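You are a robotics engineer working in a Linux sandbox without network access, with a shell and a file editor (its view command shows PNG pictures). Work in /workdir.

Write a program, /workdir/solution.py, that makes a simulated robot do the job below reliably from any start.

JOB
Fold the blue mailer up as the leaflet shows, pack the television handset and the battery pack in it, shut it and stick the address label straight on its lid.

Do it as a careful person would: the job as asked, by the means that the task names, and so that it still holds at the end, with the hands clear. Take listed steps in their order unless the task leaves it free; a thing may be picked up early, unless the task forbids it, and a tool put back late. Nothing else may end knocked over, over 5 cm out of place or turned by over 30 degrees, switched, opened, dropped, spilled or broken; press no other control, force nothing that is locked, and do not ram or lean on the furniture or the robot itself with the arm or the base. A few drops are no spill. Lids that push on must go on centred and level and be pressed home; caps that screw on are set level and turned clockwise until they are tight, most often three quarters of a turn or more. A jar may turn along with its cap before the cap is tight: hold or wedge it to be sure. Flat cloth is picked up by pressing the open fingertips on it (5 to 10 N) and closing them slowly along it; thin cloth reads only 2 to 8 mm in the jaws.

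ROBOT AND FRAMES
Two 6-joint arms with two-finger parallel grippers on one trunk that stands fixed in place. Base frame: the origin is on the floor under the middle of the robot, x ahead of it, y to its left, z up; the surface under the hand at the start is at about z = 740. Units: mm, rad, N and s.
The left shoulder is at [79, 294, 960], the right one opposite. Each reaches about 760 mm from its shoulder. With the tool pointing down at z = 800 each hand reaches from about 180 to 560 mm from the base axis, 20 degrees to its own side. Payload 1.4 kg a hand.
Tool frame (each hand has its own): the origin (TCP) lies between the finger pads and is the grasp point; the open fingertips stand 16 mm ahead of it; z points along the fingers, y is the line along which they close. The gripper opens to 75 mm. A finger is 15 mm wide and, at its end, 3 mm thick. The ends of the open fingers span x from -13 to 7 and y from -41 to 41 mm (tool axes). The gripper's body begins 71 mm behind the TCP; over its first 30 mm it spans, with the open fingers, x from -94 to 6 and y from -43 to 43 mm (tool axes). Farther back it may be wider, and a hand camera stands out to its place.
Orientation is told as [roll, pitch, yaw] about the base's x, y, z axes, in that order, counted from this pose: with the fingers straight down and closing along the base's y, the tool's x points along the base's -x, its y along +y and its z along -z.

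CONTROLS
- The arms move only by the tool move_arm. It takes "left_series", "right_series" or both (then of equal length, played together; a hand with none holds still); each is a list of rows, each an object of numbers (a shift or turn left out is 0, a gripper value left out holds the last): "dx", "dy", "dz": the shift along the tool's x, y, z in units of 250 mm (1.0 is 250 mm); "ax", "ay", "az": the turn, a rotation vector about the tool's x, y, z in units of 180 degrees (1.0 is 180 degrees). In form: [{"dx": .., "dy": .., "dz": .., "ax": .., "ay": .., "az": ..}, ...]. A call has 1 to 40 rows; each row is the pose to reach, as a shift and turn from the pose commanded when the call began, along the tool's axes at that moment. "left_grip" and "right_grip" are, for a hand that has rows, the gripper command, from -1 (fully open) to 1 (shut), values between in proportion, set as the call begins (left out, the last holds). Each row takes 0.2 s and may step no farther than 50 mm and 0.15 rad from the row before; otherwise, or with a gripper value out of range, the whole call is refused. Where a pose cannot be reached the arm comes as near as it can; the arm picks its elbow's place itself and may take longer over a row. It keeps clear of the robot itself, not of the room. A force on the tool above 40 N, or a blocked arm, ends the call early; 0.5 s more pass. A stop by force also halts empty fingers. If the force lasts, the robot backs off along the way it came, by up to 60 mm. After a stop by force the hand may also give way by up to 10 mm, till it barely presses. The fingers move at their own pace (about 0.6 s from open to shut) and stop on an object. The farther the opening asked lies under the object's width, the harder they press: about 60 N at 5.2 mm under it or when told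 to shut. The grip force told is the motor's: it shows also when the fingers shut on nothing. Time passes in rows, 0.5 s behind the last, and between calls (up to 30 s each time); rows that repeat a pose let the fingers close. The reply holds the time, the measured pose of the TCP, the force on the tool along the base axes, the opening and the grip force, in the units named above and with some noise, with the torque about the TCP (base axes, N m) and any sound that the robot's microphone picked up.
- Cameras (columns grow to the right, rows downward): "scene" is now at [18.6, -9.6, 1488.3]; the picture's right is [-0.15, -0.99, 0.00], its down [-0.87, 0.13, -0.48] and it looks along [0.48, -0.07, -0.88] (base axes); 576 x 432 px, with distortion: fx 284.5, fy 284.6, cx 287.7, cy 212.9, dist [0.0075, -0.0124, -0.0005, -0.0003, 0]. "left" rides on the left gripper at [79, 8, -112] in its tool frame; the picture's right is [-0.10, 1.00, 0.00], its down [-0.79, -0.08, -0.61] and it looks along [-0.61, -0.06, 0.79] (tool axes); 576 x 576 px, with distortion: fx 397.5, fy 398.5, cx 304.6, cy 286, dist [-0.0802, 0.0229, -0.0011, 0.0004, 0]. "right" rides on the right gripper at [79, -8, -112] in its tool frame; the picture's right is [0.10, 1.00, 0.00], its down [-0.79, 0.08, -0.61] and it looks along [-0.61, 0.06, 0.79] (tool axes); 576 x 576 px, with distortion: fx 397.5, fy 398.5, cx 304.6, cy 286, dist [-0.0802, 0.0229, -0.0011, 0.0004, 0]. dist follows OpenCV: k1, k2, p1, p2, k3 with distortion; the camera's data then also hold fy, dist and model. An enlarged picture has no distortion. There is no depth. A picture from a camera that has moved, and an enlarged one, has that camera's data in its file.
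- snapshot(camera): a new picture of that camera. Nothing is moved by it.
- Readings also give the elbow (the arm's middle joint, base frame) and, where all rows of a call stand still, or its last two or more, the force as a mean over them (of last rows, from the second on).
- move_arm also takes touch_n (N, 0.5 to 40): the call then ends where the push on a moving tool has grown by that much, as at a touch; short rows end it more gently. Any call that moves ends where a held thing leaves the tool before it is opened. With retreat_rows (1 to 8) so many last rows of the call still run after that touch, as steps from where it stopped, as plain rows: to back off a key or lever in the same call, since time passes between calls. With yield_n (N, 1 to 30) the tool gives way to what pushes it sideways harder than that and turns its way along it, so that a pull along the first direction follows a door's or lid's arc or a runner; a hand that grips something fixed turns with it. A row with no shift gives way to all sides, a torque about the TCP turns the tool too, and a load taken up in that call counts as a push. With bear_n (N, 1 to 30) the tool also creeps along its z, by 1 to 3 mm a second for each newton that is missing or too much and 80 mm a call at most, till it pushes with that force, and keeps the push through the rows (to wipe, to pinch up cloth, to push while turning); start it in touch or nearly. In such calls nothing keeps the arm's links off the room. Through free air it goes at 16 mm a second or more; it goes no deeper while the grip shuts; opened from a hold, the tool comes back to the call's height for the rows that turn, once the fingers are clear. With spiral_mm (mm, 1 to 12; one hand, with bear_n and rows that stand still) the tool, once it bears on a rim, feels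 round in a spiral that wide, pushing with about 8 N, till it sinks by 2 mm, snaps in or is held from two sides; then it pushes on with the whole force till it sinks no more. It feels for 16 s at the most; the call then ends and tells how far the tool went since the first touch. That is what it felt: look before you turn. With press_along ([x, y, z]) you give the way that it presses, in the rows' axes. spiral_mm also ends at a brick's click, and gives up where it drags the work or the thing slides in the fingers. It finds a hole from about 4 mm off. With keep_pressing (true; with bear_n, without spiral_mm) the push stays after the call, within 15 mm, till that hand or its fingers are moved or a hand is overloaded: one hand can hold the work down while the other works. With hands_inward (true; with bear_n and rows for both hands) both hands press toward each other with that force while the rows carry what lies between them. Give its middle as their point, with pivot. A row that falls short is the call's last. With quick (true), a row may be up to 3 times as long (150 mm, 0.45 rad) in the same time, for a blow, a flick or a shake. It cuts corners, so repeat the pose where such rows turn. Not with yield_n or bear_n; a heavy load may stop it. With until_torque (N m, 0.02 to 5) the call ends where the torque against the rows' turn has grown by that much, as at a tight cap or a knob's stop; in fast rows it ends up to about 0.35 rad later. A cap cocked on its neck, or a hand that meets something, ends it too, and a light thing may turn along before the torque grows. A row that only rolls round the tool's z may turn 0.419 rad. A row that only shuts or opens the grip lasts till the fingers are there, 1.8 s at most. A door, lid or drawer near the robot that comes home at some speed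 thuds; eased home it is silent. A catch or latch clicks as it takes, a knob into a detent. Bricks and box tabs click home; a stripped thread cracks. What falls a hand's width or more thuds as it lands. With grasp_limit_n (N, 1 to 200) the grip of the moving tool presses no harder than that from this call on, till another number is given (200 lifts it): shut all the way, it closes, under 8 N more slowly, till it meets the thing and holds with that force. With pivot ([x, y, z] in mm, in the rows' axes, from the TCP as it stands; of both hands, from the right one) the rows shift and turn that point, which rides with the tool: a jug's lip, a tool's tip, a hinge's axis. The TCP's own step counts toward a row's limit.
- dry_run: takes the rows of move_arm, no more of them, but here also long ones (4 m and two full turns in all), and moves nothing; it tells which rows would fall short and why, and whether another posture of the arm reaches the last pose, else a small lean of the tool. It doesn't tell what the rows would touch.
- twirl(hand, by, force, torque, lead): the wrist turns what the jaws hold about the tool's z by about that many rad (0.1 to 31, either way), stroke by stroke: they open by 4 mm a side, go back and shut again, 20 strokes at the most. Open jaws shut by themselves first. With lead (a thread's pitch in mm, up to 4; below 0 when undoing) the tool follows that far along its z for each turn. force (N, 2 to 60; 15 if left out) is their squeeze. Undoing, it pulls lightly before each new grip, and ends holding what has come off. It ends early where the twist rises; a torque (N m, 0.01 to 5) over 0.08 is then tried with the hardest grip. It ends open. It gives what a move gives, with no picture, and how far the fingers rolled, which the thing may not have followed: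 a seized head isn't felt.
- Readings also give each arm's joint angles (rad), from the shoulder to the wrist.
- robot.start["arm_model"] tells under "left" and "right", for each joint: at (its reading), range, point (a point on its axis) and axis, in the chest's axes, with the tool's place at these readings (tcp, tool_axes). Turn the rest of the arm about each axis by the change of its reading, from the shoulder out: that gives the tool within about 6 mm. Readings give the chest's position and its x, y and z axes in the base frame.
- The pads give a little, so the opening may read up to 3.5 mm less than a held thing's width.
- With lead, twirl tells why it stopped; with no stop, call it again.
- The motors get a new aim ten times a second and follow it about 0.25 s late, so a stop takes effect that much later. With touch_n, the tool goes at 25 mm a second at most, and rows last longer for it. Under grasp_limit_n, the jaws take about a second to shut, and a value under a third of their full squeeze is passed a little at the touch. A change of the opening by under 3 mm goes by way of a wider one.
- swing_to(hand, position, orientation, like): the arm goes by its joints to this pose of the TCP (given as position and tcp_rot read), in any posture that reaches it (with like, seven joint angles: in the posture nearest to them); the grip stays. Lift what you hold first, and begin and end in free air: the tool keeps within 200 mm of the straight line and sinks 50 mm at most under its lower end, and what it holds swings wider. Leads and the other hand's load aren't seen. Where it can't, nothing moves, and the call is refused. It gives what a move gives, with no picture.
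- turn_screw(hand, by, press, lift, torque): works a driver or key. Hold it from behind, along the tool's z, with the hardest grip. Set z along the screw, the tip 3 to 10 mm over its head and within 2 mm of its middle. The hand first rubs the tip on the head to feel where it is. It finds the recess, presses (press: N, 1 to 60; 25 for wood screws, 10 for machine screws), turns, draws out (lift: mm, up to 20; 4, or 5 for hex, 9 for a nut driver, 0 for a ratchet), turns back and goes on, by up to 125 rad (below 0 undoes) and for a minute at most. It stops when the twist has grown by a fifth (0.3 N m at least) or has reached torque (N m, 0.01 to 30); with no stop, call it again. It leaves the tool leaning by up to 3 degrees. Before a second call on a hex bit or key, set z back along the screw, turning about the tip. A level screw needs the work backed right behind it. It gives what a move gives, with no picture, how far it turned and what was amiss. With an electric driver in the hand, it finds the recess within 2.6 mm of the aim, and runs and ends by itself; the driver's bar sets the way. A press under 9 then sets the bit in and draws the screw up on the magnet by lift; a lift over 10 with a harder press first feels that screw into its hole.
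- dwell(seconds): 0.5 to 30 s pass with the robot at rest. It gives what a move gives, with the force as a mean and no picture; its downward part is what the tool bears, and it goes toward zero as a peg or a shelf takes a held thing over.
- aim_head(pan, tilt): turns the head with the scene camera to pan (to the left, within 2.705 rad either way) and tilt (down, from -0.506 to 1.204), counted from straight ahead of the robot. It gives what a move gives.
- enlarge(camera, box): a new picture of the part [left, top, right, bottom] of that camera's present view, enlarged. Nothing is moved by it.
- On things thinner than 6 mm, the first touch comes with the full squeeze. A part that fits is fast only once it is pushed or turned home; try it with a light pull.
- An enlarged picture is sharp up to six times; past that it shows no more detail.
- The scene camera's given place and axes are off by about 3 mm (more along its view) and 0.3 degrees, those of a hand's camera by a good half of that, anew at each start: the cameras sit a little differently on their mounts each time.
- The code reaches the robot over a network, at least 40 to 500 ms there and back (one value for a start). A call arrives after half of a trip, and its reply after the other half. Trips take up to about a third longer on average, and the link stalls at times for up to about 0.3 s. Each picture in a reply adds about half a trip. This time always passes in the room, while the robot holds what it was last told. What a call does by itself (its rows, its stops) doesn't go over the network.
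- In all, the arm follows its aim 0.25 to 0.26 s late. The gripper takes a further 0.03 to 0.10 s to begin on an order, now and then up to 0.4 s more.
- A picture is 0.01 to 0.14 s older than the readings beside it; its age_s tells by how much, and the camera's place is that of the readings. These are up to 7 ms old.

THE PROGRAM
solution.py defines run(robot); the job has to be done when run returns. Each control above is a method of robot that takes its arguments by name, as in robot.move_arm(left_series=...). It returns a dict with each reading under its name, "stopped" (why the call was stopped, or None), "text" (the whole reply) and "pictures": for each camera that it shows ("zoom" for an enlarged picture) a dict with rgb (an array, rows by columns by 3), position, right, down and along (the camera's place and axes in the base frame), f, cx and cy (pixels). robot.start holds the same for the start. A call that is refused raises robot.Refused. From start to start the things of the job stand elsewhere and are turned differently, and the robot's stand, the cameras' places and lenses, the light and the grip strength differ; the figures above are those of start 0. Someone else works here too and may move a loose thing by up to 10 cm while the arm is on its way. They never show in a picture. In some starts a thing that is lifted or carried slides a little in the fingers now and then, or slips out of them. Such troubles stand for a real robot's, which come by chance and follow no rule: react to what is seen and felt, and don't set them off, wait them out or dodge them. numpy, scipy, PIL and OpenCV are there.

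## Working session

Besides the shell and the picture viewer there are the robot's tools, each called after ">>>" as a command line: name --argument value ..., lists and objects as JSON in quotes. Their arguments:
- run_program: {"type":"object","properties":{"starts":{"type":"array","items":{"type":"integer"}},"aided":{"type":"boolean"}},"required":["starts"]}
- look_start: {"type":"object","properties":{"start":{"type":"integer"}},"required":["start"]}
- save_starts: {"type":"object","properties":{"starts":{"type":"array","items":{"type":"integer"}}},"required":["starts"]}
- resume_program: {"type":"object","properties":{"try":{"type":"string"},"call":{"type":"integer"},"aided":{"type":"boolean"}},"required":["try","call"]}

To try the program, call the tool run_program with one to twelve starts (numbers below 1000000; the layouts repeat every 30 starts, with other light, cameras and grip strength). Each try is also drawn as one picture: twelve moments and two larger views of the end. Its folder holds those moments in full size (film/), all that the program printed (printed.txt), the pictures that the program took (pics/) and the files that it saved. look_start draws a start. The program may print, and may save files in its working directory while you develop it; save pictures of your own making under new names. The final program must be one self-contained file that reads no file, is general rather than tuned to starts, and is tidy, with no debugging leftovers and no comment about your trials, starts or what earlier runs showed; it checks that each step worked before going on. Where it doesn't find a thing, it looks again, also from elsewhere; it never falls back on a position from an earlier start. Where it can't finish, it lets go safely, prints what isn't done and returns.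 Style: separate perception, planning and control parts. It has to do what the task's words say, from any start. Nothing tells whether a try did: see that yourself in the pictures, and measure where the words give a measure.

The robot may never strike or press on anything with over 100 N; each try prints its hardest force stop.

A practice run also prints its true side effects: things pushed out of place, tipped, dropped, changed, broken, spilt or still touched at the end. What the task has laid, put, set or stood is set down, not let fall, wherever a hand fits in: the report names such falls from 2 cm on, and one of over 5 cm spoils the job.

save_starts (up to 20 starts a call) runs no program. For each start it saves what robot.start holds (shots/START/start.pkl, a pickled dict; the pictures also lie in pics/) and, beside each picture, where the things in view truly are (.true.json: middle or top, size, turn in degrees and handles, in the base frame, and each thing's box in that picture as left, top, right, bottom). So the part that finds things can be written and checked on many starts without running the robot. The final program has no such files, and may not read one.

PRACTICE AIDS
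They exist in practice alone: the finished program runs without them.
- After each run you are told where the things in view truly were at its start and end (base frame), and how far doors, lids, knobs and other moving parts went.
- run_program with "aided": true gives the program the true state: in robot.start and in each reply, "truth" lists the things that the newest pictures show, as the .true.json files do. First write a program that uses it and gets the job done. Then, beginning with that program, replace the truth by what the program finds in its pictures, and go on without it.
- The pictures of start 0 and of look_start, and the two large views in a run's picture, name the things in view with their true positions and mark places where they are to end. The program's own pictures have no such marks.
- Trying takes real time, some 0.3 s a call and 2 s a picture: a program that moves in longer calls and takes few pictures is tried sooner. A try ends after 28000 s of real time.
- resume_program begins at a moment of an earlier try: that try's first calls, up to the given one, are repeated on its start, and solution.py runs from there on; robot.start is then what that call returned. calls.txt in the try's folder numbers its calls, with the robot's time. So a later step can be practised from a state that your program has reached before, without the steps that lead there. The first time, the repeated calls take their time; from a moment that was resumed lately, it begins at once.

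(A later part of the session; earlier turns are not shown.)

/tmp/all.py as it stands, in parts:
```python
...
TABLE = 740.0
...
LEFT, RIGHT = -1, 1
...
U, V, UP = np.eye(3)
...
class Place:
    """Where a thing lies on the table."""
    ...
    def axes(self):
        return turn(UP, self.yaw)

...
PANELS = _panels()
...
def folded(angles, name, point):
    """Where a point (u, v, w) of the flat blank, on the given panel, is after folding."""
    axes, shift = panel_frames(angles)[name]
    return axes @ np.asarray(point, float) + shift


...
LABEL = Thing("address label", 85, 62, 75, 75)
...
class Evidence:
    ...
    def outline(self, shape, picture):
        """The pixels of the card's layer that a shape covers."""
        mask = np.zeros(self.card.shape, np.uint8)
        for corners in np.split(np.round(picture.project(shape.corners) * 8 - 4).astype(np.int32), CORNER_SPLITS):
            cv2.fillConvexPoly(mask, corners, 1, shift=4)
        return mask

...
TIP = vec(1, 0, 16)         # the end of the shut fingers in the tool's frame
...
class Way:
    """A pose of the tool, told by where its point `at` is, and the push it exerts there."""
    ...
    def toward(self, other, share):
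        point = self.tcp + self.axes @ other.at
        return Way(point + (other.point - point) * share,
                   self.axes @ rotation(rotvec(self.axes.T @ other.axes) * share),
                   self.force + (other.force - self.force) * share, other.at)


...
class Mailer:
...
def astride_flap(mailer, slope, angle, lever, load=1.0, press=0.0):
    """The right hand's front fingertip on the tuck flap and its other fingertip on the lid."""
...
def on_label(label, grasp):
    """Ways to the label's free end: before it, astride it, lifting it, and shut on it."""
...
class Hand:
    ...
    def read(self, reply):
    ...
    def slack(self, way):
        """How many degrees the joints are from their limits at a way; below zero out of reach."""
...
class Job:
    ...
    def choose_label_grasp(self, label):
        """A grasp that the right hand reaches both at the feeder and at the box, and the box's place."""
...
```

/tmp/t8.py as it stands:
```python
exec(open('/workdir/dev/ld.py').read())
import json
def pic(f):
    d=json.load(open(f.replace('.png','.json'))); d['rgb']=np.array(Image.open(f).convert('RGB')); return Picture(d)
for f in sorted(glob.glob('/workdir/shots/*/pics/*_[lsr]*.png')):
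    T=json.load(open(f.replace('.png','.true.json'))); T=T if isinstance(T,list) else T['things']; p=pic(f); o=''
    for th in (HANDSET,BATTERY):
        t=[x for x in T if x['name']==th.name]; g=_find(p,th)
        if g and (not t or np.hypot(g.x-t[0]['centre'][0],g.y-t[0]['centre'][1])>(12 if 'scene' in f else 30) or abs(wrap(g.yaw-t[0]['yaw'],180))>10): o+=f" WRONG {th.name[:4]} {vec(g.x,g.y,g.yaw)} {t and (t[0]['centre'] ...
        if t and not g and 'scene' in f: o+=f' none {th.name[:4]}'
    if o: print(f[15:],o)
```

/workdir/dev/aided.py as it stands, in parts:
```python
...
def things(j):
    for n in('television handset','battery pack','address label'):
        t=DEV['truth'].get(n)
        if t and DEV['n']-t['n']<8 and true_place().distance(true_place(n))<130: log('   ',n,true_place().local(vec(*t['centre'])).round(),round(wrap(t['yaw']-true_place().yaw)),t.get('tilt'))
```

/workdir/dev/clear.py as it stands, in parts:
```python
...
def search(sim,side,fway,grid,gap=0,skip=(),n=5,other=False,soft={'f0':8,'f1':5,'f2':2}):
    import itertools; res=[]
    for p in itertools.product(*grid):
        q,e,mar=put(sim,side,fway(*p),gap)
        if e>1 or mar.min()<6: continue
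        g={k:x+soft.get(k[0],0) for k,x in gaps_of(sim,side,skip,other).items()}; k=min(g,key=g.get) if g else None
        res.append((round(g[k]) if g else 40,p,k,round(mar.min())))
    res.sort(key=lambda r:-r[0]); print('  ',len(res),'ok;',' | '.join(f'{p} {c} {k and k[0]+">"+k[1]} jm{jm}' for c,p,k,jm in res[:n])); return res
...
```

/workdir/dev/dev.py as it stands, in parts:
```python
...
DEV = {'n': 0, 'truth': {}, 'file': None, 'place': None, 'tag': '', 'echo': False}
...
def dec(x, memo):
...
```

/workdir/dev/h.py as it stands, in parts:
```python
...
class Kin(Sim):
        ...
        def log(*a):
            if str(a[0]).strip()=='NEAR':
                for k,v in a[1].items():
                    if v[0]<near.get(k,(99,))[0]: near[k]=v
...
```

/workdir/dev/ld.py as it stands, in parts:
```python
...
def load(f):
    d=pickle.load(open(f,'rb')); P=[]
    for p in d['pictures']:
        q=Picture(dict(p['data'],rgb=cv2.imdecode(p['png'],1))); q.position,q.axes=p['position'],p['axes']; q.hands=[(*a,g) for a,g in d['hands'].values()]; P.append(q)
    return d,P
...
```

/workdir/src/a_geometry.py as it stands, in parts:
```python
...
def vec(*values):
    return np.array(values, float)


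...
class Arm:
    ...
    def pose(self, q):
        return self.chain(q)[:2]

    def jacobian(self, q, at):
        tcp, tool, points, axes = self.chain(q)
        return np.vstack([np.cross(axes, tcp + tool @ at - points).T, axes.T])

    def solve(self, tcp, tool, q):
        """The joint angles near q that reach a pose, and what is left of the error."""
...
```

```bash
cd /workdir; cat > /tmp/y1.py <<'EOF'
import re,sys,glob
for f in sorted(glob.glob(sys.argv[1])):
    on=False; cur={}; out=[]; last=''
    for l in list(open(f))+['---']:
        if l.startswith('##'): last=l
        if l.startswith('---'):
            if out: print(f[5:16],' | '.join(out)); out=[]
            on='--- tuck' in l
            if on: out=[' '.join(re.findall(r'err\[.*?\]',last))]
            continue
        if l.startswith('['):
            for a,b in re.findall(r' ([LTBF])=(-?\d+)',l): cur[a]=b
            h=re.search(r'\|r\[\s*(-?\d+)\s+(-?\d+)\s+(-?\d+)\] P\[\s*(\S+)\s+(\S+)\s+(\S+)\s*\]',l)
            if on and h and 'tuck_flap' in l and len(out)<5: out.append((f"{h[2]},{h[3]} P{h[5]},{h[6]} " if len(out)>1 else '')+f"B{cur.get('B')} L{cur.get('L')} T{cur.get('T')}")
EOF
python3 /tmp/y1.py 'runs/08[56]_start*/log.txt'; cat > /tmp/y2.py <<'EOF'
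exec(open('/workdir/dev/h.py').read())
m=Mailer(Place(0,0,0),{k:0 for k in PANELS}|{'flap':62})
for w in ((140,62,36,.8,.5),(140,80,39.5,.8,.5),(140,100,43,.8,.5),(140,110,43,.8,.5),(147,112,42,.8,1),(154,110,37,.7,1.5),(160,103,28,.4,2),(166,92,18,0,3),(172,85,7,0,4),(180,80,0,0,12)):
    y=astride_flap(m,*w); A={'back':90,'lid':w[0]-90,'flap':w[1]}
    print(w,y.point-TABLE*UP,y.force,'pitch',round(np.degrees(np.arctan2(y.axes[1,2],-y.axes[2,2]))),'tip',folded(A,'flap',(0,PANELS['flap'].outline[:,1].max(),0)))
print(PANELS['flap'].outline[:,:2].T, PANELS['front'].outline[:,:2].T)
EOF
python3 /tmp/y2.py; for f in runs/08[56]_start*/log.txt; do echo -n "$(grep -c 'pry<open_wing' $f)/$(grep -c 'pry<raise_side' $f) "; done
```

```text
085_start30  | B83 L46 TNone | -20,91 P2.1,-0.3 B83 L56 T99 | -23,82 P1.5,-4.6 B83 L63 T99 | -29,71 P-0.1,-4.2 B83 L79 T96
085_start33  | B83 L47 TNone | -17,91 P2.2,-1. B83 L54 T100 | -19,78 P0.8,-3. B83 L65 T104 | -24,72 P-0.7,-5.2 B83 L78 T97
085_start34  | B91 L46 TNone | -18,93 P2.3,-0.7 B91 L54 T100 | -21,79 P0.8,-3.4 B91 L64 T101 | -27,68 P-0.9,-3.4 B91 L81 T95
085_start35  | B83 L44 T62 | -19,92 P2.4,-1.3 B83 L57 T97 | -21,79 P1.3,-3.5 B83 L66 T99 | -27,68 P-0.8,-3.6 B83 L83 T94
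085_start37  | B83 L47 TNone | -18,92 P2.4,-0.2 B83 L55 T98 | -21,80 P1.,-3.4 B83 L64 T99 | -26,68 P-0.5,-2.9 B83 L82 T94
085_start39  | B91 L45 T60 | -18,92 P2.9,-0.9 B91 L58 T98 | -21,78 P1.4,-3.7 B91 L67 T100 | -27,69 P-0.3,-4.1 B91 L83 T95
085_start40  | B83 L47 TNone | -17,94 P3.3,-1.8 B83 L54 T100 | -22,79 P2.,-3.7 B83 L63 T100 | -26,72 P0.1,-6. B83 L76 T98
085_start41  | B83 L47 TNone | -17,92 P2.1,-1.7 B83 L54 T97 | -20,80 P1.3,-3.9 B83 L62 T99 | -23,72 P-0.7,-4.8 B83 L73 T98
085_start43  | B91 L44 TNone | -19,93 P2.4,-1.1 B91 L56 T99 | -22,78 P1.3,-3.8 B91 L67 T99 | -27,73 P-0.3,-5.5 B91 L78 T97
085_start44  | B83 L44 TNone | -19,93 P2.6,-1.3 B83 L55 T98 | -22,82 P1.6,-4.7 B83 L63 T99 | -27,74 P-0.3,-6.2 B83 L77 T97
085_start47  | B91 L45 TNone | -17,93 P2.3,-1.4 B91 L54 T99 | -21,79 P1.5,-3.9 B91 L64 T100 | -22,81 P-0.9,-8.2 B91 L65 T99
086_start31  | B84 L46 TNone | -17,93 P2.4,-1.3 B84 L55 T98 | -20,81 P1.3,-4. B84 L64 T100 | -27,68 P-0.5,-3.7 B84 L84 T94
086_start32  | B91 L43 TNone | -18,92 P2.6,-1. B91 L55 T100 | -22,81 P1.5,-4.4 B91 L63 T99 | -29,67 P-0.2,-3.2 B91 L85 T93
086_start36  | B91 L39 TNone | -19,92 P2.3,-1.2 B91 L54 T102 | -22,80 P1.3,-4. B91 L63 T102 | -28,73 P-0.4,-5.7 B91 L75 T98
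086_start38  | B84 L48 T62 | -19,93 P2.6,-2.2 B84 L54 T99 | -23,79 P1.,-3.3 B84 L64 T99 | -27,72 P-0.2,-5. B84 L77 T97
086_start39  | B91 L43 TNone | -19,93 P2.3,-1. B91 L55 T98 | -21,81 P1.6,-4.7 B91 L64 T100 | -28,67 P-0.4,-3.2 B91 L84 T94
086_start42  | B91 L48 TNone | -19,94 P3.8,-2.2 B91 L55 T95 | -21,85 P2.7,-6.1 B91 L60 T97 | -20,87 P0.1,-11.2 B91 L60 T97
086_start42  | B90 L48 T64 | -20,94 P2.8,-1.6 B90 L57 T91 | -20,78 P0.8,-2.5 B90 L68 T97 | -26,72 P-0.3,-5.6 B90 L79 T95
086_start44  | B91 L45 TNone | -19,92 P2.4,-1.1 B91 L56 T98 | -19,79 P0.6,-3. B91 L64 T105 | -24,75 P-0.9,-6. B91 L74 T98
086_start45  | B91 L49 T60 | -19,93 P2.8,-2.4 B91 L54 T93 | -21,84 P1.7,-6. B91 L60 T96 | -21,86 P-0.3,-11.2 B91 L60 T96
086_start45  | B91 L53 T50
086_start45  | B91 L49 T50
086_start45  | B91 L46 T50
086_start45  | B91 L44 T50
086_start46  | B91 L48 TNone | -18,92 P2.6,-0.8 B91 L58 T95 | -21,86 P2.,-6.3 B91 L60 T96 | -19,87 P-0.4,-10.9 B91 L60 T96
086_start46  | B90 L48 T65 | -19,94 P2.6,-1.7 B90 L59 T92 | -22,86 P2.2,-6.2 B90 L62 T93 | -28,73 P0.1,-5.9 B90 L81 T58
086_start46 
086_start46 
086_start46 
086_start48  | B91 L44 TNone | -18,92 P2.3,-1.1 B91 L56 T100 | -22,81 P1.4,-4.4 B91 L65 T99 | -27,74 P-0.3,-6. B91 L77 T97
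086_start49  | B91 L46 T62 | -17,93 P2.7,-1.2 B91 L56 T98 | -21,79 P1.5,-3.1 B91 L66 T99 | -27,66 P-0.2,-3. B91 L85 T93
(140, 62, 36, 0.8, 0.5) [ 22.  -32.2 114.9] [ 0.  -0.3 -0.4] pitch -5 tip [  0.  -76.1 110.7]
(140, 80, 39.5, 0.8, 0.5) [ 22.  -29.4 107.7] [ 0.   0.3 -1.1] pitch 5 tip [  0.  -67.8  96.2]
(140, 100, 43, 0.8, 0.5) [ 22.  -21.3  98.4] [ 0.   1.4 -1.4] pitch 11 tip [  0.  -53.9  84.1]
(140, 110, 43, 0.8, 0.5) [ 22.  -14.3  93.7] [ 0.   2.  -1.2] pitch 8 tip [  0.  -45.5  80. ]
(147, 112, 42, 0.8, 1) [ 22.  -15.7  84.8] [ 0.   2.  -1.3] pitch 13 tip [  0.  -45.1  67.3]
(154, 110, 37, 0.7, 1.5) [ 22.  -18.   78.5] [ 0.   1.8 -1.6] pitch 14 tip [  0.  -46.9  55.3]
(160, 103, 28, 0.4, 2) [ 22.  -21.5  75.7] [ 0.   0.9 -2.1] pitch 11 tip [  0.  -52.1  45.4]
(166, 92, 18, 0, 3) [ 22.  -24.7  73.2] [ 0.  -0.7 -2.9] pitch 6 tip [  0.  -59.8  35.7]
(172, 85, 7, 0, 4) [ 22.  -24.4  70.4] [ 0.  -0.6 -4. ] pitch 0 tip [  0.  -62.8  25.2]
(180, 80, 0, 0, 12) [ 22.  -23.9  62.9] [  0.  -0. -12.] pitch 1 tip [  0.  -61.1  10. ]
[[ 82.   82.   79.3  72.   62.  -62.  -72.  -79.3 -82.  -82. ]
 [220.  253.3 263.3 270.6 273.3 273.3 270.6 263.3 253.3 220. ]] [[ -95.   -95.   -10.3   10.3   95.    95. ]
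 [ -54.  -114.5 -114.5 -114.5 -114.5  -54. ]]
5/4 2/2 2/4 2/4 2/4 2/4 2/4 2/4 12/4 2/4 2/4 2/4 2/4 2/4 12/0 2/4 2/4 2/4 2/4 2/4 5/4 2/4 2/4 2/4 
```

```bash
cd /workdir; sed -n '/--- find the label/,$p' runs/086_start44/log.txt | cut -c1-230 | head -34; for s in 31 32 36 38 39 42 48 49; do echo == $s; sed -n '/--- stick the label/,/--- rub/p' runs/086_start$s/log.txt | grep -v NEAR | cut -c1-150 | grep "take_label\|found\|address\|label Place\|>"; done
```

```text
--- find the label (call 473)
   found address label  (array([ 317.5, -409.8,  166.8]), array([-1.7,  2.2,  0.2]))
## (389,6,-91) 0.99 Rw=84!96 Lw=67!94
!!! wrong Lw
   label None
    television handset [-1. 31. 12.] -180 0
    battery pack [ -1. -13.  11.] 0 0
=== checkpoint 480 at call 480
--- stick the label on (call 480)
[481] stick_label<work_through t=1040 |r[ 406 -115  164] P[ 0.4  0.3 -0.4] g75
   found address label near (array([ 318. , -415.2,  166.2]), array([-1.2, -3.3, -0.3]))
[486] take_label<stick_label t=1045 |r[420 -84  92] P[  6.1   9.2 -13.9] g0
      > stopped in row 2 (right hand): the force on the tool passed its limit at 42 N (the readings are from after the stop); the commanded pose is now the measured one
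[487] insist<take_label t=1048 |r[ 412 -105  161] P[ 0.6  0.3 -0.9] g0
[488] lay_label<stick_label t=1052 |r[ 20 -14 131] P[0.3 1.2 0.2] g0
[489] settle<lay_label t=1053 |r[ 20 -12 129] P[ 0.6 -0.   0.3] g0
[490] lay_label<stick_label t=1057 |r[ 21 -12 119] P[ 0.8 -0.2  0.2] g0 |l[-96  48 120] P[-0.1  0.   0.4] g0
[491] settle<lay_label t=1058
[492] lay_label<stick_label t=1061 |r[ 22 -27  75] P[-0.  -0.2 -0.1] g0
[493] lay_label<stick_label t=1063 |l[13 17 81] P[ 0.1 -0.1 -0.2] g0
[495] insist<lay_label t=1067 |r[ 22 -28  74] P[-0.1 -0.1 -0.1] g14
[496] insist<lay_label t=1070 |r[ 19 -62 103] P[ 0.3 -0.5  0. ] g14
## (389,6,-91) 0.99 Rw=84!96 Lw=67!94
!!! wrong Lw
   label None
    television handset [-1. 31. 12.] -180 0
    battery pack [ -1. -13.  11.] 0 0
=== checkpoint 502 at call 502
--- find the label (call 502)
   found address label  None
   found address label  None
   found address label  None
   found address label  None
   found address label  None
== 31
   found address label near (array([ 329.8, -375. ,  162. ]), array([ 2.2, -1.7, -0.1]))
[503] insist<take_label t=1157 |r[370 -89 160] P[-0.4 -0.5  0.2] g0
   label Place(x=28.762542724609375, y=-5.548961639404297, yaw=-1.5911402702331543)
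    address label [29. -7. 62.] -2 3
== 32
   found address label near (array([ 486.2, -357.5,  211.2]), array([6. , 0.5, 0.4]))
[507] insist<take_label t=1285 |r[ 343 -104  155] P[-0.1 -0.8  0.6] g0
   label Place(x=19.5, y=-6.0, yaw=-0.0)
    address label [21. -6. 62.] -1 3
== 36
   found address label near (array([ 426.2, -283.8,  164. ]), array([-1.9, -1.3, -0.2]))
[509] insist<take_label t=1066 |r[276   4 159] P[ 1.9  3.2 -3.2] g0
   label Place(x=29.0, y=-0.5, yaw=-0.0)
    address label [29.  0. 62.] 0 3
== 38
   found address label near (array([ 342.8, -311. ,  160. ]), array([-0. ,  1.4, -0.2]))
[576] insist<take_label t=1268 |r[296 -84 160] P[ 3.5  6.4 -5.5] g0
   label Place(x=33.45631408691406, y=-5.490455627441406, yaw=-1.005086064338684)
    address label [34. -5. 62.] 0 3
== 39
   found address label near (array([ 342.2, -478.8,  184. ]), array([-6.5, -4.4,  0. ]))
[527] insist<take_label t=1078 |r[ 376 -276  160] P[ 0.2  0.5 -0.4] g0
   label Place(x=22.069686889648438, y=-0.5730857849121094, yaw=-1.3639274835586548)
    address label [23. -1. 62.] -1 3
== 42
   found address label near (array([ 346.2, -379. ,  192.5]), array([-6.2,  2.9, -0.4]))
[607] insist<take_label t=1281 |r[ 287 -242  159] P[-0.1 -1.1  1.2] g0
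   label Place(x=23.499984741210938, y=7.62939453125e-06, yaw=-0.0)
    address label [25.  0. 62.] 0 3
== 48
   found address label near (array([ 479.2, -363.5,  216. ]), array([-0.8, -3.7,  0.1]))
[567] insist<take_label t=1218 |r[ 336 -153  159] P[-0.1  0.4 -0.3] g0
   label Place(x=23.079505920410156, y=0.10052490234375, yaw=-1.4688007831573486)
    address label [24.  1. 62.] -1 3
== 49
   found address label near (array([ 423.2, -295.8,  190. ]), array([-0.8,  1.3, -0.2]))
[581] insist<take_label t=1173 |r[ 245 -132  160] P[ 0.2  1.7 -1.6] g0
   label Place(x=21.591537475585938, y=-2.0012855529785156, yaw=-0.8069294095039368)
    address label [22. -3. 62.] -1 3
```

```bash
cd /workdir; ls runs/086_start44/film | head -20; grep -n "^48[0-9]\|^ *48[0-9]" runs/086_start44/calls.txt | cut -c1-260; ls runs/086_start44/pics | tail -50 | head -12; grep -n "FEEDER\|LABEL *=" src/*.py | head; cat /tmp/v1.py
```

```text
00_0s.png
01_47s.png
02_72s.png
03_108s.png
04_184s.png
05_257s.png
06_402s.png
07_535s.png
08_667s.png
09_821s.png
10_964s.png
11_1172s.png
480:480 1035.3 s dwell
481:481 1039.8 s move_arm
482:482 1040.0 s snapshot
483:483 1041.4 s move_arm
484:484 1043.1 s move_arm
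485:485 1044.3 s move_arm
486:486 1045.3 s move_arm
487:487 1048.4 s move_arm
488:488 1052.3 s move_arm
489:489 1053.2 s swing_to
598_left.json
598_left.png
601_zoom.json
601_zoom.png
603_zoom.json
603_zoom.png
604_right.json
604_right.png
607_zoom.json
607_zoom.png
608_right.json
608_right.png
src/b_things.py:10:LABEL = Thing("address label", 85, 62, 75, 75)
src/b_things.py:11:FEEDER = Thing("label feeder", 122, 122, 0, 75)
import sys,glob,cv2,numpy as np
from PIL import Image
ims=[]
for a in sys.argv[3:]:
    r,n=a.split(':'); fs=sorted(glob.glob(f'/workdir/runs/{r}/pics/{n}*.png'))
    for f in fs:
        im=np.array(Image.open(f).convert('RGB')); h=int(sys.argv[2]); im=cv2.resize(im,(int(im.shape[1]*h/im.shape[0]),h),interpolation=cv2.INTER_AREA); cv2.putText(im,r[-2:]+':'+f.split('/')[-1][:-4],(4,16),0,0.5,(255,255,0),1); ims.append(im)
c=int(sys.argv[1]); R=[np.hstack(ims[i:i+c]) for i in range(0,len(ims),c)]; w=max(r.shape[1] for r in R)
Image.fromarray(np.vstack([np.pad(r,((0,0),(0,w-r.shape[1]),(0,0))) for r in R])).save('/workdir/pics/s.png')
```

```bash
cd /workdir; python3 /tmp/v1.py 3 480 086_start44:482 086_start44:47[45] 086_start44:50[3-5]; cat > /tmp/y3.py <<'EOF'
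exec(open('/workdir/dev/ld.py').read())
os.chdir('/tmp')
import re
for run in sorted(glob.glob('/workdir/runs/08[56]_start*')):
    L=open(run+'/log.txt').read()
    m=re.search(r'--- stick the label on \(call (\d+)\)',L)
    if not m: continue
    cks=sorted(int(re.search(r'ck_(\d+)',f)[1]) for f in glob.glob(run+'/ck_[0-9]*.pkl')); n=max(c for c in cks if c<=int(m[1]))
    x,DEV['n'],DEV['truth']=pickle.load(open(f'{run}/ck_{n}.pkl','rb')); j=dec(x,{})
    if LABEL not in j.things: print(run[-11:],'no label'); continue
    g,p=j.choose_label_grasp(j.things[LABEL])
    tail=L[m.end():]; e=re.search(r'near \(array\((.*?)\), array\((.*?)\)\)',tail)
    fr=j.frames; 
    print(run[-11:],tuple(g),p.yaw,e and e[2],'slack',[round(j.hands[RIGHT].slack(w)) for w in on_label(j.things[LABEL],g)],re.findall(r'take_label.*?P(\[.*?\])',tail)[:2],'STOP' if 'passed its limit' in tail[:900] else '')
EOF
python3 /tmp/y3.py
```

```text
085_start30 (-1, 42, 0) -58 [-0.3, -2.7,  0.4] slack [37, 35, 35, 35] [] 
085_start33 (-1, 58, 18) -75 [-1.6,  0.6,  0.6] slack [25, 11, 14, 21] [] 
085_start34 (-1, 42, 0) -58 [ 0.4, -2.6,  0.3] slack [22, 27, 27, 28] [] 
085_start35 (1, 42, 0) -92 [-0.6, -7.9, -0.4] slack [8, 11, 12, 13] [] 
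085_start37 (1, 42, 18) -92 [ 2.2, -5. , -0.4] slack [8, 12, 12, 13] [] 
085_start39 (-1, 42, 0) -58 [-6.6, -5.2,  0. ] slack [6, 30, 30, 30] [] 
085_start40 (-1, 42, 0) -58 [-0.3, -4.9, -0. ] slack [28, 30, 30, 31] [] 
085_start41 (-1, 42, 0) -58 [-14.6,  -3.6,   0.1] slack [31, 38, 38, 38] [] 
085_start43 (1, 42, 18) -92 [ 2.1, -0.9,  0.6] slack [15, 19, 19, 20] [] 
085_start44 (1, 58, 0) -92 [ 0.2, -4.2, -0.2] slack [11, 8, 9, 11] ['[  5.5   8.6 -13.1]'] STOP
085_start47 (-1, 42, 0) -58 [-3.2, -3.2, -0.4] slack [27, 27, 27, 27] [] 
086_start31 (1, 42, 18) -92 [ 2.2, -1.7, -0.1] slack [9, 9, 10, 10] ['[-0.4 -0.5  0.2]'] 
086_start32 (-1, 42, 0) -58 [6. , 0.5, 0.4] slack [43, 45, 45, 46] ['[-0.1 -0.8  0.6]'] 
086_start36 (1, 42, 0) -92 [-1.9, -1.3, -0.2] slack [20, 22, 23, 24] ['[ 1.9  3.2 -3.2]'] 
086_start38 (1, 42, 0) -92 [-0. ,  1.4, -0.2] slack [8, 7, 7, 8] ['[ 3.5  6.4 -5.5]'] 
086_start39 (-1, 42, 0) -58 [-6.5, -4.4,  0. ] slack [6, 30, 30, 30] ['[ 0.2  0.5 -0.4]'] 
086_start42 (-1, 42, 0) -58 [-6.2,  2.9, -0.4] slack [12, 19, 19, 19] ['[-0.1 -1.1  1.2]'] 
086_start44 (1, 58, 0) -92 [-1.2, -3.3, -0.3] slack [11, 8, 9, 11] ['[  6.1   9.2 -13.9]', '[ 0.6  0.3 -0.9]'] STOP
086_start48 (-1, 42, 0) -58 [-0.8, -3.7,  0.1] slack [43, 45, 45, 45] ['[-0.1  0.4 -0.3]'] 
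086_start49 (-1, 42, 0) -58 [-0.8,  1.3, -0.2] slack [12, 16, 16, 17] ['[ 0.2  1.7 -1.6]'] 
```

View /workdir/pics/s.png

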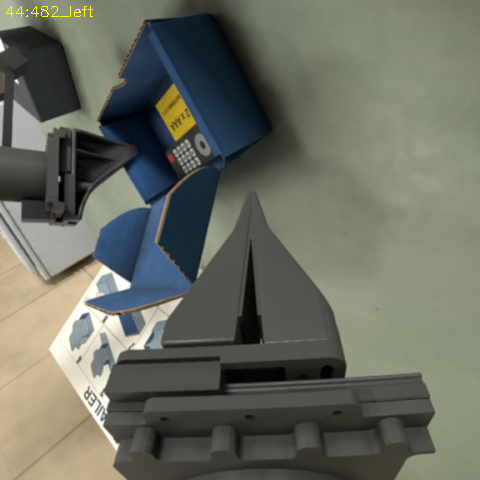

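```bash
cd /workdir; sed -n '/^class Arm/,/^class \|^def /p' src/a_geometry.py | head -70; cat >> /tmp/y3.py <<'EOF'
    h=j.hands[RIGHT]; q=h.arm.home; st=Way(*h.arm.pose(q),at=np.zeros(3)); w=on_label(j.things[LABEL],g)[3]
    for sh in(.3,.6,1): s=st.toward(w,sh); q,e=h.arm.solve(s.tcp,s.axes,q)
    J=h.arm.jacobian(q,TIP).copy(); J[3:]*=200
    print('        q',np.degrees(q).round(),'sv',np.linalg.svd(J)[1][-1].round(),'label',vec(*vars(j.things[LABEL]).values()).round())
print(np.degrees(h.arm.low),np.degrees(h.arm.high))
EOF
python3 /tmp/y3.py | paste - - | cut -c1-30,100-260 | sed 's/  */ /g'; python3 /tmp/y3.py | tail -1; ls runs/086_start44/pics | awk -F_ '$1>560 && $1<600' | grep png | tr '\n' ' '
```

```text
class Arm:
    """Kinematics of one arm's six moving joints (rad), from the robot's own model."""
    MOVING = [0, 1, 3, 4, 5, 6]
    ELBOW = 2               # among the moving joints

    def __init__(self, model, chest):
        self.home = np.array(model["at"])[self.MOVING]
        self.low, self.high = np.array(model["range"])[self.MOVING].T
        self.low[self.ELBOW] = 0.35
        self.points = np.array(model["point"])[self.MOVING] + chest
        self.axes = unit(np.array(model["axis"])[self.MOVING])
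        self.tcp = np.array(model["tcp"]) + chest
        self.tool = Rotation.from_matrix(np.array(model["tool_axes"]).T).as_matrix()

    def chain(self, q):
        """The TCP, the tool's axes, and a point on each joint's axis with that axis."""
        total, shift, points, axes = np.eye(3), np.zeros(3), [], []
        for point, axis, angle in zip(self.points, self.axes, q - self.home):
            points.append(total @ point + shift)
            axes.append(total @ axis)
            step = rotation(axis * angle)
            shift = shift + total @ (point - step @ point)
            total = total @ step
        return total @ self.tcp + shift, total @ self.tool, np.array(points), np.array(axes)

    def pose(self, q):
        return self.chain(q)[:2]

    def jacobian(self, q, at):
        tcp, tool, points, axes = self.chain(q)
        return np.vstack([np.cross(axes, tcp + tool @ at - points).T, axes.T])

    def solve(self, tcp, tool, q):
        """The joint angles near q that reach a pose, and what is left of the error."""
        weights = vec(1, 1, 1, 200, 200, 200)
        for _ in range(40):
            now, now_tool, points, axes = self.chain(q)
            error = np.r_[tcp - now, rotvec(tool @ now_tool.T)] * weights
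            if np.abs(error).max() < 0.03:
                break
            jacobian = np.vstack([np.cross(axes, now - points).T, axes.T]) * weights[:, None]
            step = np.linalg.solve(jacobian.T @ jacobian + 25 * np.eye(6), jacobian.T @ error)
            q = np.clip(q + step * min(1, 0.5 / np.abs(step).max()), self.low, self.high)
        return q, np.abs(error).max()
085_start30 (-1, 42, 0) -58 [- 5. 45. 25.] sv 66.0 label [ 377. -360. 211.]
085_start33 (-1, 58, 18) -75 [. 34. 54. 18.] sv 82.0 label [ 295. -363. 196.]
085_start34 (-1, 42, 0) -58 [ -11. 51. 44.] sv 67.0 label [ 365. -452. 184.]
085_start35 (1, 42, 0) -92 [-0. -33. 72. -107.] sv 57.0 label [ 389. -474. 173.]
085_start37 (1, 42, 18) -92 [ -31. 124. -71.] sv 56.0 label [ 348. -465. 153.]
085_start39 (-1, 42, 0) -58 [- -5. 48. 37.] sv 67.0 label [ 346. -471. 184.]
085_start40 (-1, 42, 0) -58 [- -15. 55. 51.] sv 68.0 label [ 407. -431. 186.]
085_start41 (-1, 42, 0) -58 [-94. 47. 42. -5.] sv 59.0 label [ 370. -530. 213.]
085_start43 (1, 42, 18) -92 [ -26. 127. -67.] sv 60.0 label [ 406. -282. 181.]
085_start44 (1, 58, 0) -92 [ 0 q [-14. -20. 165. 2. 89. -91.] sv 69.0 label [ 318. -410. 167.]
085_start47 (-1, 42, 0) -58 [- -9. 50. 41.] sv 67.0 label [ 387. -370. 199.]
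086_start31 (1, 42, 18) -92 [ [ 22. 4. 165. -17. 134. -54.] sv 54.0 label [ 330. -372. 162.]
086_start32 (-1, 42, 0) -58 [6[-30. 28. 122. 0. 50. 41.] sv 67.0 label [ 481. -355. 210.]
086_start36 (1, 42, 0) -92 [-1q [ 25. 12. 152. -24. 119. -60.] sv 67.0 label [ 425. -282. 164.]
086_start38 (1, 42, 0) -92 [-030. -3. 168. -20. 125. -52.] sv 57.0 label [ 342. -310. 160.]
086_start39 (-1, 42, 0) -58 [-q [-60. 14. 145. -5. 48. 37.] sv 67.0 label [ 346. -471. 184.]
086_start42 (-1, 42, 0) -58 [- q [-47. 5. 157. -11. 50. 41.] sv 65.0 label [ 349. -380. 192.]
086_start44 (1, 58, 0) -92 [-10.3 -0.9]'] STOP	 q [-14. -20. 165. 2. 89. -91.] sv 69.0 label [ 318. -410. 167.]
086_start48 (-1, 42, 0) -58 [- q [-30. 31. 117. 8. 47. 34.] sv 65.0 label [ 480. -358. 216.]
086_start49 (-1, 42, 0) -58 [- q [-17. 9. 158. -31. 70. 71.] sv 63.0 label [ 423. -295. 190.]
[-148. -88. 20.1 -88. 
[-148.   -88.    20.1  -88.     2.  -118. ] [173. 118. 175.  88. 178. 118.]
561_zoom.png 562_right.png 564_zoom.png 565_right.png 567_zoom.png 568_right.png 570_zoom.png 571_right.png 575_zoom.png 576_right.png 577_left.png 580_zoom.png 582_zoom.png 583_right.png 585_zoom.png 586_right.png 588_zoom.png 589_right.png 591_zoom.png 592_right.png 596_zoom.png 597_right.png 598_left.png 
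```

```bash
cd /workdir; grep -l "tuck_flap" /tmp/*.py dev/*.py; cat dev/h.py | cut -c1-260; sed -n 1,75p dev/sim.py | cut -c1-240
```

```text
/tmp/all.py
/tmp/e3.py
/tmp/t15.py
/tmp/y1.py
dev/r10.py
import glob
open('/tmp/all.py','w').write(''.join(open(f).read() for f in sorted(glob.glob('/workdir/src/*.py'))))
for f_ in ['/tmp/all.py','/workdir/dev/dev.py','/workdir/dev/sim.py','/workdir/dev/aided.py']: exec(compile(open(f_).read(),f_,'exec'))
from PIL import Image,ImageDraw
DEV['echo']=True
ITEMS=[('television handset',(136,42,18),Place(380,380,30),.11,(30,30,30)),('battery pack',(60,45,16),Place(520,360,10),.08,(230,200,30))]
def film(sim,calls=None,n=12,eye=(-250,-420,330),at=(0,20,50),cols=4,size=(380,300),f=560,out='/workdir/pics/s.png',place=None,times=None):
    F=[x for x in sim.frames if calls is None or calls[0]<=x[1]<=calls[1]]; P=place or sim.place()[0]; ims=[]
    for i in (np.linspace(0,len(F)-1,n).round().astype(int) if times is None else [np.argmin([abs(x[0]-t) for x in F]) for t in times]):
        im=Image.fromarray(sim.draw(P.world(eye),P.world(at),size,f,F[i][2])); ImageDraw.Draw(im).text((3,3),f'[{F[i][1]}] {F[i][0]:.1f}',fill=(200,0,0),font_size=14); ims.append(np.array(im))
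    while len(ims)%cols: ims.append(ims[0]*0)
    Image.fromarray(np.vstack([np.hstack(ims[k:k+cols]) for k in range(0,len(ims),cols)])).save(out)
class Eyes:
    def __init__(s,body): pass
def keep(sim,j,name):
    pickle.dump((sim.save(),{s:(tuple(h.told[:4]),vars(h.told.way),h.sag) for s,h in j.hands.items()}),open(f'/tmp/state_{name}.pkl','wb'))
def back(sim,j,name):
    st,H=pickle.load(open(f'/tmp/state_{name}.pkl','rb')); sim.load(st); r=sim.reply()
    for s,h in j.hands.items(): h.read(r); h.told=Row(*H[s][0],Way(**H[s][1])); h.sag=H[s][2]
    j.look()
exec(open('/workdir/dev/clear.py').read())
DEV['quiet']=('park','aided_look','reach','bear')
class Kin(Sim):
    """no physics: the arms stand where they are told, less the push"""
    def run(s,T,path):
        for h in s.arms:
            if path and h in path: s.qc[h]=path[h][-1]
            s.d.qpos[s.jq[h]]=s.qc[h] if not hasattr(s,'job') else s.goal.get(h,s.qc[h])
        mujoco.mj_kinematics(s.m,s.d)
def kin(place,angles,items=()):
    sim=Kin(place,items); j=Job(sim); sim.job=j; sim.goal={}; rows0=j.body._rows
    def rows(ways,l):
        r=rows0(ways,l)
        for s in r: sim.goal[HAND_NAME[s]]=r[s][-1].goal
        return r
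    j.body._rows=rows; j.park(gaps={1:0,-1:0}); sim.set_angles(angles); j.look(); return sim,j
Kin.__name__='Sim'
def scan(tag,angles,f,places):
    """plan a step without physics at several places; print the worst margins"""
    global log
    old=log; out=[]
    for P in places:
        near={}
        def log(*a):
            if str(a[0]).strip()=='NEAR':
                for k,v in a[1].items():
                    if v[0]<near.get(k,(99,))[0]: near[k]=v
        try: sim,j=kin(Place(*P),angles); f(j); r=''
        except Setback as e: r=str(e)[4:]
        out.append(f"{P}: {r} "+' '.join(f'{k}={v[0]}'+(' '+v[2] if len(v)>2 else '') for k,v in near.items()))
    log=old; print(tag,' | '.join(out))
"""My own rough physics model (from measurements) with the robot's call interface."""
import mujoco, pickle, time
from copy import deepcopy
from scipy.spatial import ConvexHull
def nm(k): return k if isinstance(k,str) else k[0].replace(' ','_')+('R' if k[1]>0 else 'L')
TRUTHNAME={'front':'front wall','back':'back wall','lid':'lid','flap':'tuck flap'}
for s_,w_ in((1,'right'),(-1,'left')):
    for k_,t_ in(('front ear','front ear'),('back ear','back ear'),('wing','lid wing'),('outer','outer wall'),('top','wall top'),('inner','inner wall')): TRUTHNAME[k_,s_]=w_+' '+t_
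def S(a,k=1e-3): return ' '.join(f'{x*k:.6g}' for x in np.ravel(a))
def QU(R): return S(np.roll(Rotation.from_matrix(R).as_quat(),1),1)
def finger_pieces(s):
    L=[(16,-6,8,3),(0,-19.5,8,6),(-15,-32,8,8),(-36,-50,9,15),(-58,-90,10,22)]
    return [np.array([(x,s*y,z) for z,a,b,t in L[i:i+2] for x in(a,b) for y in(0,t)],float) for i in range(4)]
def cyl(c0,c1,r,n=12):
    c0,c1=np.array(c0,float),np.array(c1,float); z=unit(c1-c0); x=unit(np.cross(z,[.3,.5,.81])); y=np.cross(z,x)
    return np.array([c+r*(x*cos(a)+y*sin(a)) for c in(c0,c1) for a in np.arange(n)*360/n])
def box(lo,hi): return np.array([(x,y,z) for x in(lo[0],hi[0]) for y in(lo[1],hi[1]) for z in(lo[2],hi[2])],float)
def hand_pieces(side):
    return {'body':box((-94,-43,-90),(6,43,-60)),'motor':cyl((-44,0,-88),(-44,0,-170),35),'stick':cyl((0,0,-105),(85,-8*side,-125),7,6),
            'cam':(box((-21,-21,-25),(21,21,2))@turn(V,-37.6).T+(79,-8*side,-112))}
class Refused(Exception): pass
class Sim:
    Refused=Refused
    def __init__(s,place,items=(),feeder=None,mu=(0.52,0.5,0.4),seed=0,kk=1.0,neg=140):
        st=pickle.load(open('/workdir/shots/7/start.pkl','rb')); s.model=st['arm_model']; s.shapes=[]; meshes=[]
        def geom(name,body,P,col,cls,mass=None):
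            meshes.append(f'<mesh name="{name}" vertex="{S(P)}" inertia="convex"/>'); s.shapes.append((name,body,P,col))
            return f'<geom name="{name}" type="mesh" mesh="{name}" class="{cls}" '+(f'mass="{mass}"' if mass else '')+'/>'
        s.arms={h:Arm(s.model[h],vec(0,0,960)) for h in('left','right')}; X=''; act=''; excl=''
        for side in SIDES:
            h=HAND_NAME[side]; A=s.arms[h]; close=''
            for j in range(6):
                X+=f'<body name="{h}{j}" gravcomp="1"><joint name="{h}{j}" pos="{S(A.points[j])}" axis="{S(A.axes[j],1)}" ref="{A.home[j]}" range="{A.low[j]} {A.high[j]}" armature="{.032 if j<3 else .002}" damping="{5 if j<3 else 1.2}" fric
                X+=f'<inertial pos="{S((A.points[j]+A.points[min(j+1,5)])/2)}" mass="{[.3,1.4,1,.45,.4,.3][j]}" diaginertia=".001 .001 .001"/>'; close+='</body>'
                act+=f'<position joint="{h}{j}" kp="{80 if j<3 else 10}"/>'
                if j in(1,2): X+=geom(f'{h}_link{j}',f'{h}{j}',cyl(A.points[j],A.points[j+1],34),(225,225,225),h)
                if j==3:
                    X+=geom(f'{h}_wrist',f'{h}{j}',cyl(A.points[3]-A.axes[3]*35,A.points[3]+A.axes[3]*35,34),(70,70,70),h)
                    X+=geom(f'{h}_wrist2',f'{h}{j}',cyl(A.tcp+A.tool@(-44,0,-166)+A.axes[4]*-30,A.tcp+A.tool@(-44,0,-166)+A.axes[4]*100,31),(70,70,70),h)
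            X+=f'<body name="{h}tool" pos="{S(A.tcp)}" quat="{QU(A.tool)}" gravcomp="1">'
            for n,P in hand_pieces(side).items(): X+=geom(f'{h}_{n}',h+'tool',P,(90,90,90),h,.08)
            for f in(1,-1):
                X+=f'<body name="{h}f{f}" gravcomp="1"><joint name="{h}f{f}" type="slide" axis="0 {f} 0" range="0 .0375" solreflimit=".004 1" solimplimit=".99 .999 .001" armature=".3" damping="60"/>'
                for i,P in enumerate(finger_pieces(f)): X+=geom(f'{h}_f{"+" if f>0 else "-"}{i}',f'{h}f{f}',P,(140,120,110),h,.01)
                X+='</body>'; act+=f'<position joint="{h}f{f}" kp="23000" forcerange="-60 60"/>'
            X+='</body>'+close
        def slab(out,panel,name):
            P=out.copy()
            lines=[PANELS[k] for k in PANELS if PANELS[k].parent==name]+([panel] if panel.parent else [])
            for L in lines:
                n=np.cross(L.axis,UP); d=(P-L.hinge)@n; sg=np.sign(d.mean())
                P+=np.where(np.abs(d)<.5,sg*1.15,0)[:,None]*n
            return np.vstack([P+UP*1.1,P-UP*1.1])
        def body(k):
            p=PANELS[k]; n=nm(k); o=''
            area=abs(np.cross(p.outline,np.roll(p.outline,-1,0))[:,2].sum())/2; m=area*.5e-6
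            if p.parent is None:
                o+=f'<body name="base" pos="{S(place.origin)}" quat="{QU(place.axes)}"><freejoint name="box"/>'
                parts=[((-89.5,-52.9),(89.5,52.9))]+[((min(a*93,a*97.2),-52.9),(max(a*93,a*97.2),52.9)) for a in(1,-1)]
                for i,(lo,hi) in enumerate(parts): o+=geom(f'base{i}','base',box((*lo,0),(*hi,2.2)),(60,110,190),'card',m if i==0 else 1e-4)
            else:
                d=(p.outline-p.hinge)@np.cross(p.axis,UP); on=p.outline[np.abs(d)<.5]@p.axis; K=kk*.25*(on.max()-on.min())/108
                o+=f'<body name="{n}"><joint name="{n}" pos="{S(p.hinge)}" axis="{S(p.axis,1)}" range="{np.radians(-neg)} {np.radians(140)}" stiffness="{K}" damping="{K*.03}" frictionloss="{K*.025}" armature="2e-5" solreflimit=".004 1" soli
                o+=geom(n,n,slab(p.outline,p,k),(60,110,190),'card',m)
                if k[0]=='inner':
                    for a in(1,-1): o+=geom(f'{n}tab{a}',n,np.array([(k[1]*u,a*v,w) for u,v in((224,17),(228.3,19.5),(228.3,36.5),(224,39)) for w in(0,2.2)]),(220,220,240),'card',1e-5)
            return o+''.join(body(c) for c in PANELS if PANELS[c].parent==k)+'</body>'
        X+=body('base'); s.items=items
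        for name,size,pl,mass,col in items:
            n=name.split()[0]; X+=f'<body name="{n}" pos="{S(pl.origin+UP*size[2]/2)}" quat="{QU(pl.axes)}"><freejoint/>'+geom(n,n,box(-np.array(size)/2,np.array(size)/2),col,'item',mass)+'</body>'
        X+=geom('plate','world',box((-100,-450,800),(150,450,848)),(50,50,55),'plate')
        if feeder: X+=geom('feeder','world',feeder.world(box((-60,-60,0),(60,60,75))),(40,40,50),'item')
        s.shapes.append(('table','world',box((150,-550,730),(800,550,740)),(130,150,135)))
        xml=f'''<mujoco><compiler angle="radian" autolimits="true"/><option timestep=".002" integrator="implicitfast" cone="elliptic" impratio="10"><flag multiccd="enable"/></option>
<default><geom solref=".004 1" solimp=".97 .995 .001" condim="3"/>
```

```bash
cd /workdir; cat /tmp/t15.py | cut -c1-260; sed -n 76,135p dev/sim.py | cut -c1-220
```

```text
__name__='x'
exec(open('/tmp/t8.py').read())
DEV['quiet']+=('grip_tray','release','slide_tray'); sim.rec=True
sim.m.jnt_range[sim.hj,1]=np.radians([178 if k=='flap' or k[0]=='wing' else 140 for k in sim.keys])
if len(sys.argv)<2:
  back(sim,j,'packed'); n0=sim.n; old=log
  def log(*a):
    if 'NEAR' in str(a[0]): old(*a)
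  j.grip_tray(LEFT); j.slide_tray(LEFT,LID_PLACES[RIGHT]); j.fold_flap(); j.look()
  for s in SIDES:
    if s==LEFT: j.grip_tray(-s)
    j.slide_tray(-s,WING_PLACES[s]); j.fold_wing(s); j.slide_tray(-s,LID_PLACES[s]); j.look(); print(truth_text()); j.flatten_wing(s); j.look(); print(truth_text())
    j.slide_tray(-s,Place(400,20,-90) if s==RIGHT else SHUT_PLACE); j.release_tray(-s); j.withdraw(); j.look()
  keep(sim,j,'lid'); log=old
back(sim,j,'lid'); j.crease_lid(); j.withdraw(); j.look(); print(truth_text()); n0=sim.n
j.tuck_flap(); j.body.wait(2); j.look(); print(truth_text())
film(sim,(n0,sim.n),24,cols=6,size=(300,250),f=520,eye=(430,-130,200),at=(0,0,80))
<default class="left"><geom contype="1" conaffinity="14" friction="{mu[0]}" priority="2"/></default><default class="right"><geom contype="2" conaffinity="13" friction="{mu[0]}" priority="2"/></default>
<default class="card"><geom contype="4" conaffinity="7" friction="{mu[2]}"/></default><default class="item"><geom contype="4" conaffinity="7" friction=".6" priority="1"/></default><default class="plate"><geom contype="8"
<asset>{''.join(meshes)}</asset><worldbody><geom name="table" type="plane" pos="0 0 .74" size="2 2 1" contype="4" conaffinity="7" friction="{mu[1]}" priority="1"/>{X}</worldbody>
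<equality>{''.join(f'<joint joint1="{h}f1" joint2="{h}f-1" solref=".004 1" solimp=".99 .999 .001"/>' for h in s.arms)}</equality>
<contact><exclude body1="leftf1" body2="leftf-1"/>{''.join(f'<exclude body1="{nm(("outer",a))}" body2="{nm(("inner",a))}"/>' for a in SIDES)}</contact><actuator>{act}</actuator></mujoco>'''
        s.m=mujoco.MjModel.from_xml_string(xml); s.d=mujoco.MjData(s.m); m=s.m
        s.jq={h:np.array([m.joint(f'{h}{j}').qposadr[0] for j in range(6)]) for h in s.arms}; s.ja={'right':np.arange(6),'left':np.arange(8,14)}
        s.keys=[k for k in PANELS if k!='base']; s.hq=np.array([m.joint(nm(k)).qposadr[0] for k in s.keys])
        s.hj=np.array([m.joint(nm(k)).id for k in s.keys]); s.hl=kk*np.array([crease_length(k)*{'top':.77,'inner':.8}.get(k[0],1) for k in s.keys])
        s.qc={h:A.home.copy() for h,A in s.arms.items()}; s.cmd={h:A.pose(A.home) for h,A in s.arms.items()}; s.g={h:.0375 for h in s.arms}; s.gc=dict(s.g)
        for h in s.arms:
            for f in(1,-1): s.d.qpos[m.joint(f'{h}f{f}').qposadr[0]]=.0375
        s.speed={}; s.clicked=set(); s.heard=0; s.frames=[]; s.seen={}; s.n=0; s.rec=False; s.verbose=True; s.run(0.1,None); s.start=dict(s.reply(),arm_model=s.model)
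    def save(s): return deepcopy((s.d.qpos.copy(),s.d.qvel.copy(),s.m.qpos_spring.copy(),s.qc,s.cmd,s.g,s.gc,s.m.actuator_forcerange.copy()))
    def load(s,x):
        q,v,r,s.qc,s.cmd,s.g,s.gc,fr=deepcopy(x); s.d.qpos[:]=q; s.d.qvel[:]=v; s.m.qpos_spring[s.hq]=r[s.hq]; s.m.actuator_forcerange[:]=fr; mujoco.mj_forward(s.m,s.d)
    def set_angles(s,A):
        for k,a in A.items(): i=s.hq[s.keys.index(k)]; s.d.qpos[i]=s.m.qpos_spring[i]=np.radians(a)
    def run(s,T,path):
        m,d=s.m,s.d; f=np.zeros(6)
        for i in range(int(round(T/.02))):
            for h in s.arms:
                if path and h in path:
                    Q=path[h]; t=np.clip((i*.02-.15)/.2,0,len(Q)-1); k=min(int(t),len(Q)-2); s.qc[h]=Q[k]+(Q[k+1]-Q[k])*(t-k)
                d.ctrl[s.ja[h]]=s.qc[h]; sp=s.speed.get(h,.0013); s.gc[h]+=np.clip(s.g[h]-s.gc[h],-sp,.0013); d.ctrl[s.ja[h][-1]+1:s.ja[h][-1]+3]=s.gc[h]
            mujoco.mj_step(m,d,10)
            q=d.qpos[s.hq]; r=m.qpos_spring[s.hq]; y=np.radians(15)
            sg=np.sign(q); aq=np.abs(q); ar=r*sg; on=(aq>y)&(aq-ar>y)
            ar=np.where(on,np.maximum(ar,.55*(aq-y)),ar); ar=np.where(on&(.68*(aq-y)>ar),ar+(.68*(aq-y)-ar)*.02/5,ar); m.qpos_spring[s.hq]=np.where(on,ar*sg,r)
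            ar=np.abs(m.qpos_spring[s.hq]); far=y+ar/.55; m.jnt_stiffness[s.hj]=s.hl*1.08/1000/(far-ar)
            for sd in SIDES:
                o,t_,n_=(np.degrees(q[s.keys.index((k,sd))]) for k in('outer','top','inner'))
                if sd not in s.clicked and t_>79 and abs(o+t_+n_-270)<3 and o>86: s.clicked.add(sd); s.heard+=2
            if i%3==0:
                for c in range(d.ncon):
                    a,b=m.geom(d.contact.geom1[c]).name,m.geom(d.contact.geom2[c]).name
                    if b.startswith(('left','right')) and not a.startswith(('left','right')): a,b=b,a
                    if a.startswith(('left','right')):
                        mujoco.mj_contactForce(m,d,c,f); s.seen[a,b]=max(s.seen.get((a,b),0),np.linalg.norm(f[:3]))
            if s.rec and i%10==0: s.frames.append((d.time,s.n,d.qpos.copy()))
    def place(s):
        b=s.d.body('base'); R=b.xmat.reshape(3,3); return Place(*(b.xpos[:2]*1000),np.degrees(np.arctan2(R[1,0],R[0,0]))),np.degrees(np.arccos(min(1,R[2,2])))
    def angles(s): return dict(zip(s.keys,np.degrees(s.d.qpos[s.hq])))
    def reply(s):
        pl,tilt=s.place(); r={'t':round(s.d.time,1),'stopped':None,'text':'','pictures':{},'chest position':[0,0,960.]}
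        r['truth']=[{'name':'blue mailer','centre':[pl.x,pl.y,741],'yaw':pl.yaw,'tilt':round(tilt)}]+[{'name':'blue mailer '+TRUTHNAME[k],'now':a} for k,a in s.angles().items()]
        if s.heard: r['text']='heard: click, click'; s.heard=0
        for name,*_ in s.items:
            b=s.d.body(name.split()[0]); R=b.xmat.reshape(3,3); r['truth'].append({'name':name,'centre':(b.xpos*1000).round(1).tolist(),'yaw':np.degrees(np.arctan2(R[1,0],R[0,0])),'tilt':round(np.degrees(np.arccos(min(1,
        for h,A in s.arms.items():
            q=s.d.qpos[s.jq[h]]; p,R=A.pose(q); w=-np.linalg.solve(A.jacobian(q,np.zeros(3)).T,(s.qc[h]-q)*np.r_[[8e4]*3,[1e4]*3])
            r.update({h+'_position':p,h+'_tcp_rot':Rotation.from_matrix(R@TOOL_DOWN).as_euler('xyz'),h+'_joint angles':np.insert(q,2,0),h+'_wrist_force':w[:3],h+'_torque':w[3:]/1000,
                      h+'_finger_gap':sum(s.d.joint(f'{h}f{f}').qpos[0] for f in(1,-1))*1000,h+'_grasp_force':abs(s.d.actuator_force[s.ja[h][-1]+1])})
        return r
    def move_arm(s,left_series=None,right_series=None,left_grip=None,right_grip=None,grasp_limit_n=None,**k):
        path={}; s.n+=1
        for h,rows,g in(('left',left_series,left_grip),('right',right_series,right_grip)):
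            if not rows: continue
            p0,R0=s.cmd[h]; Q=[s.qc[h]]; prev=(p0,R0); assert len(rows)<=40
            for r in rows:
```

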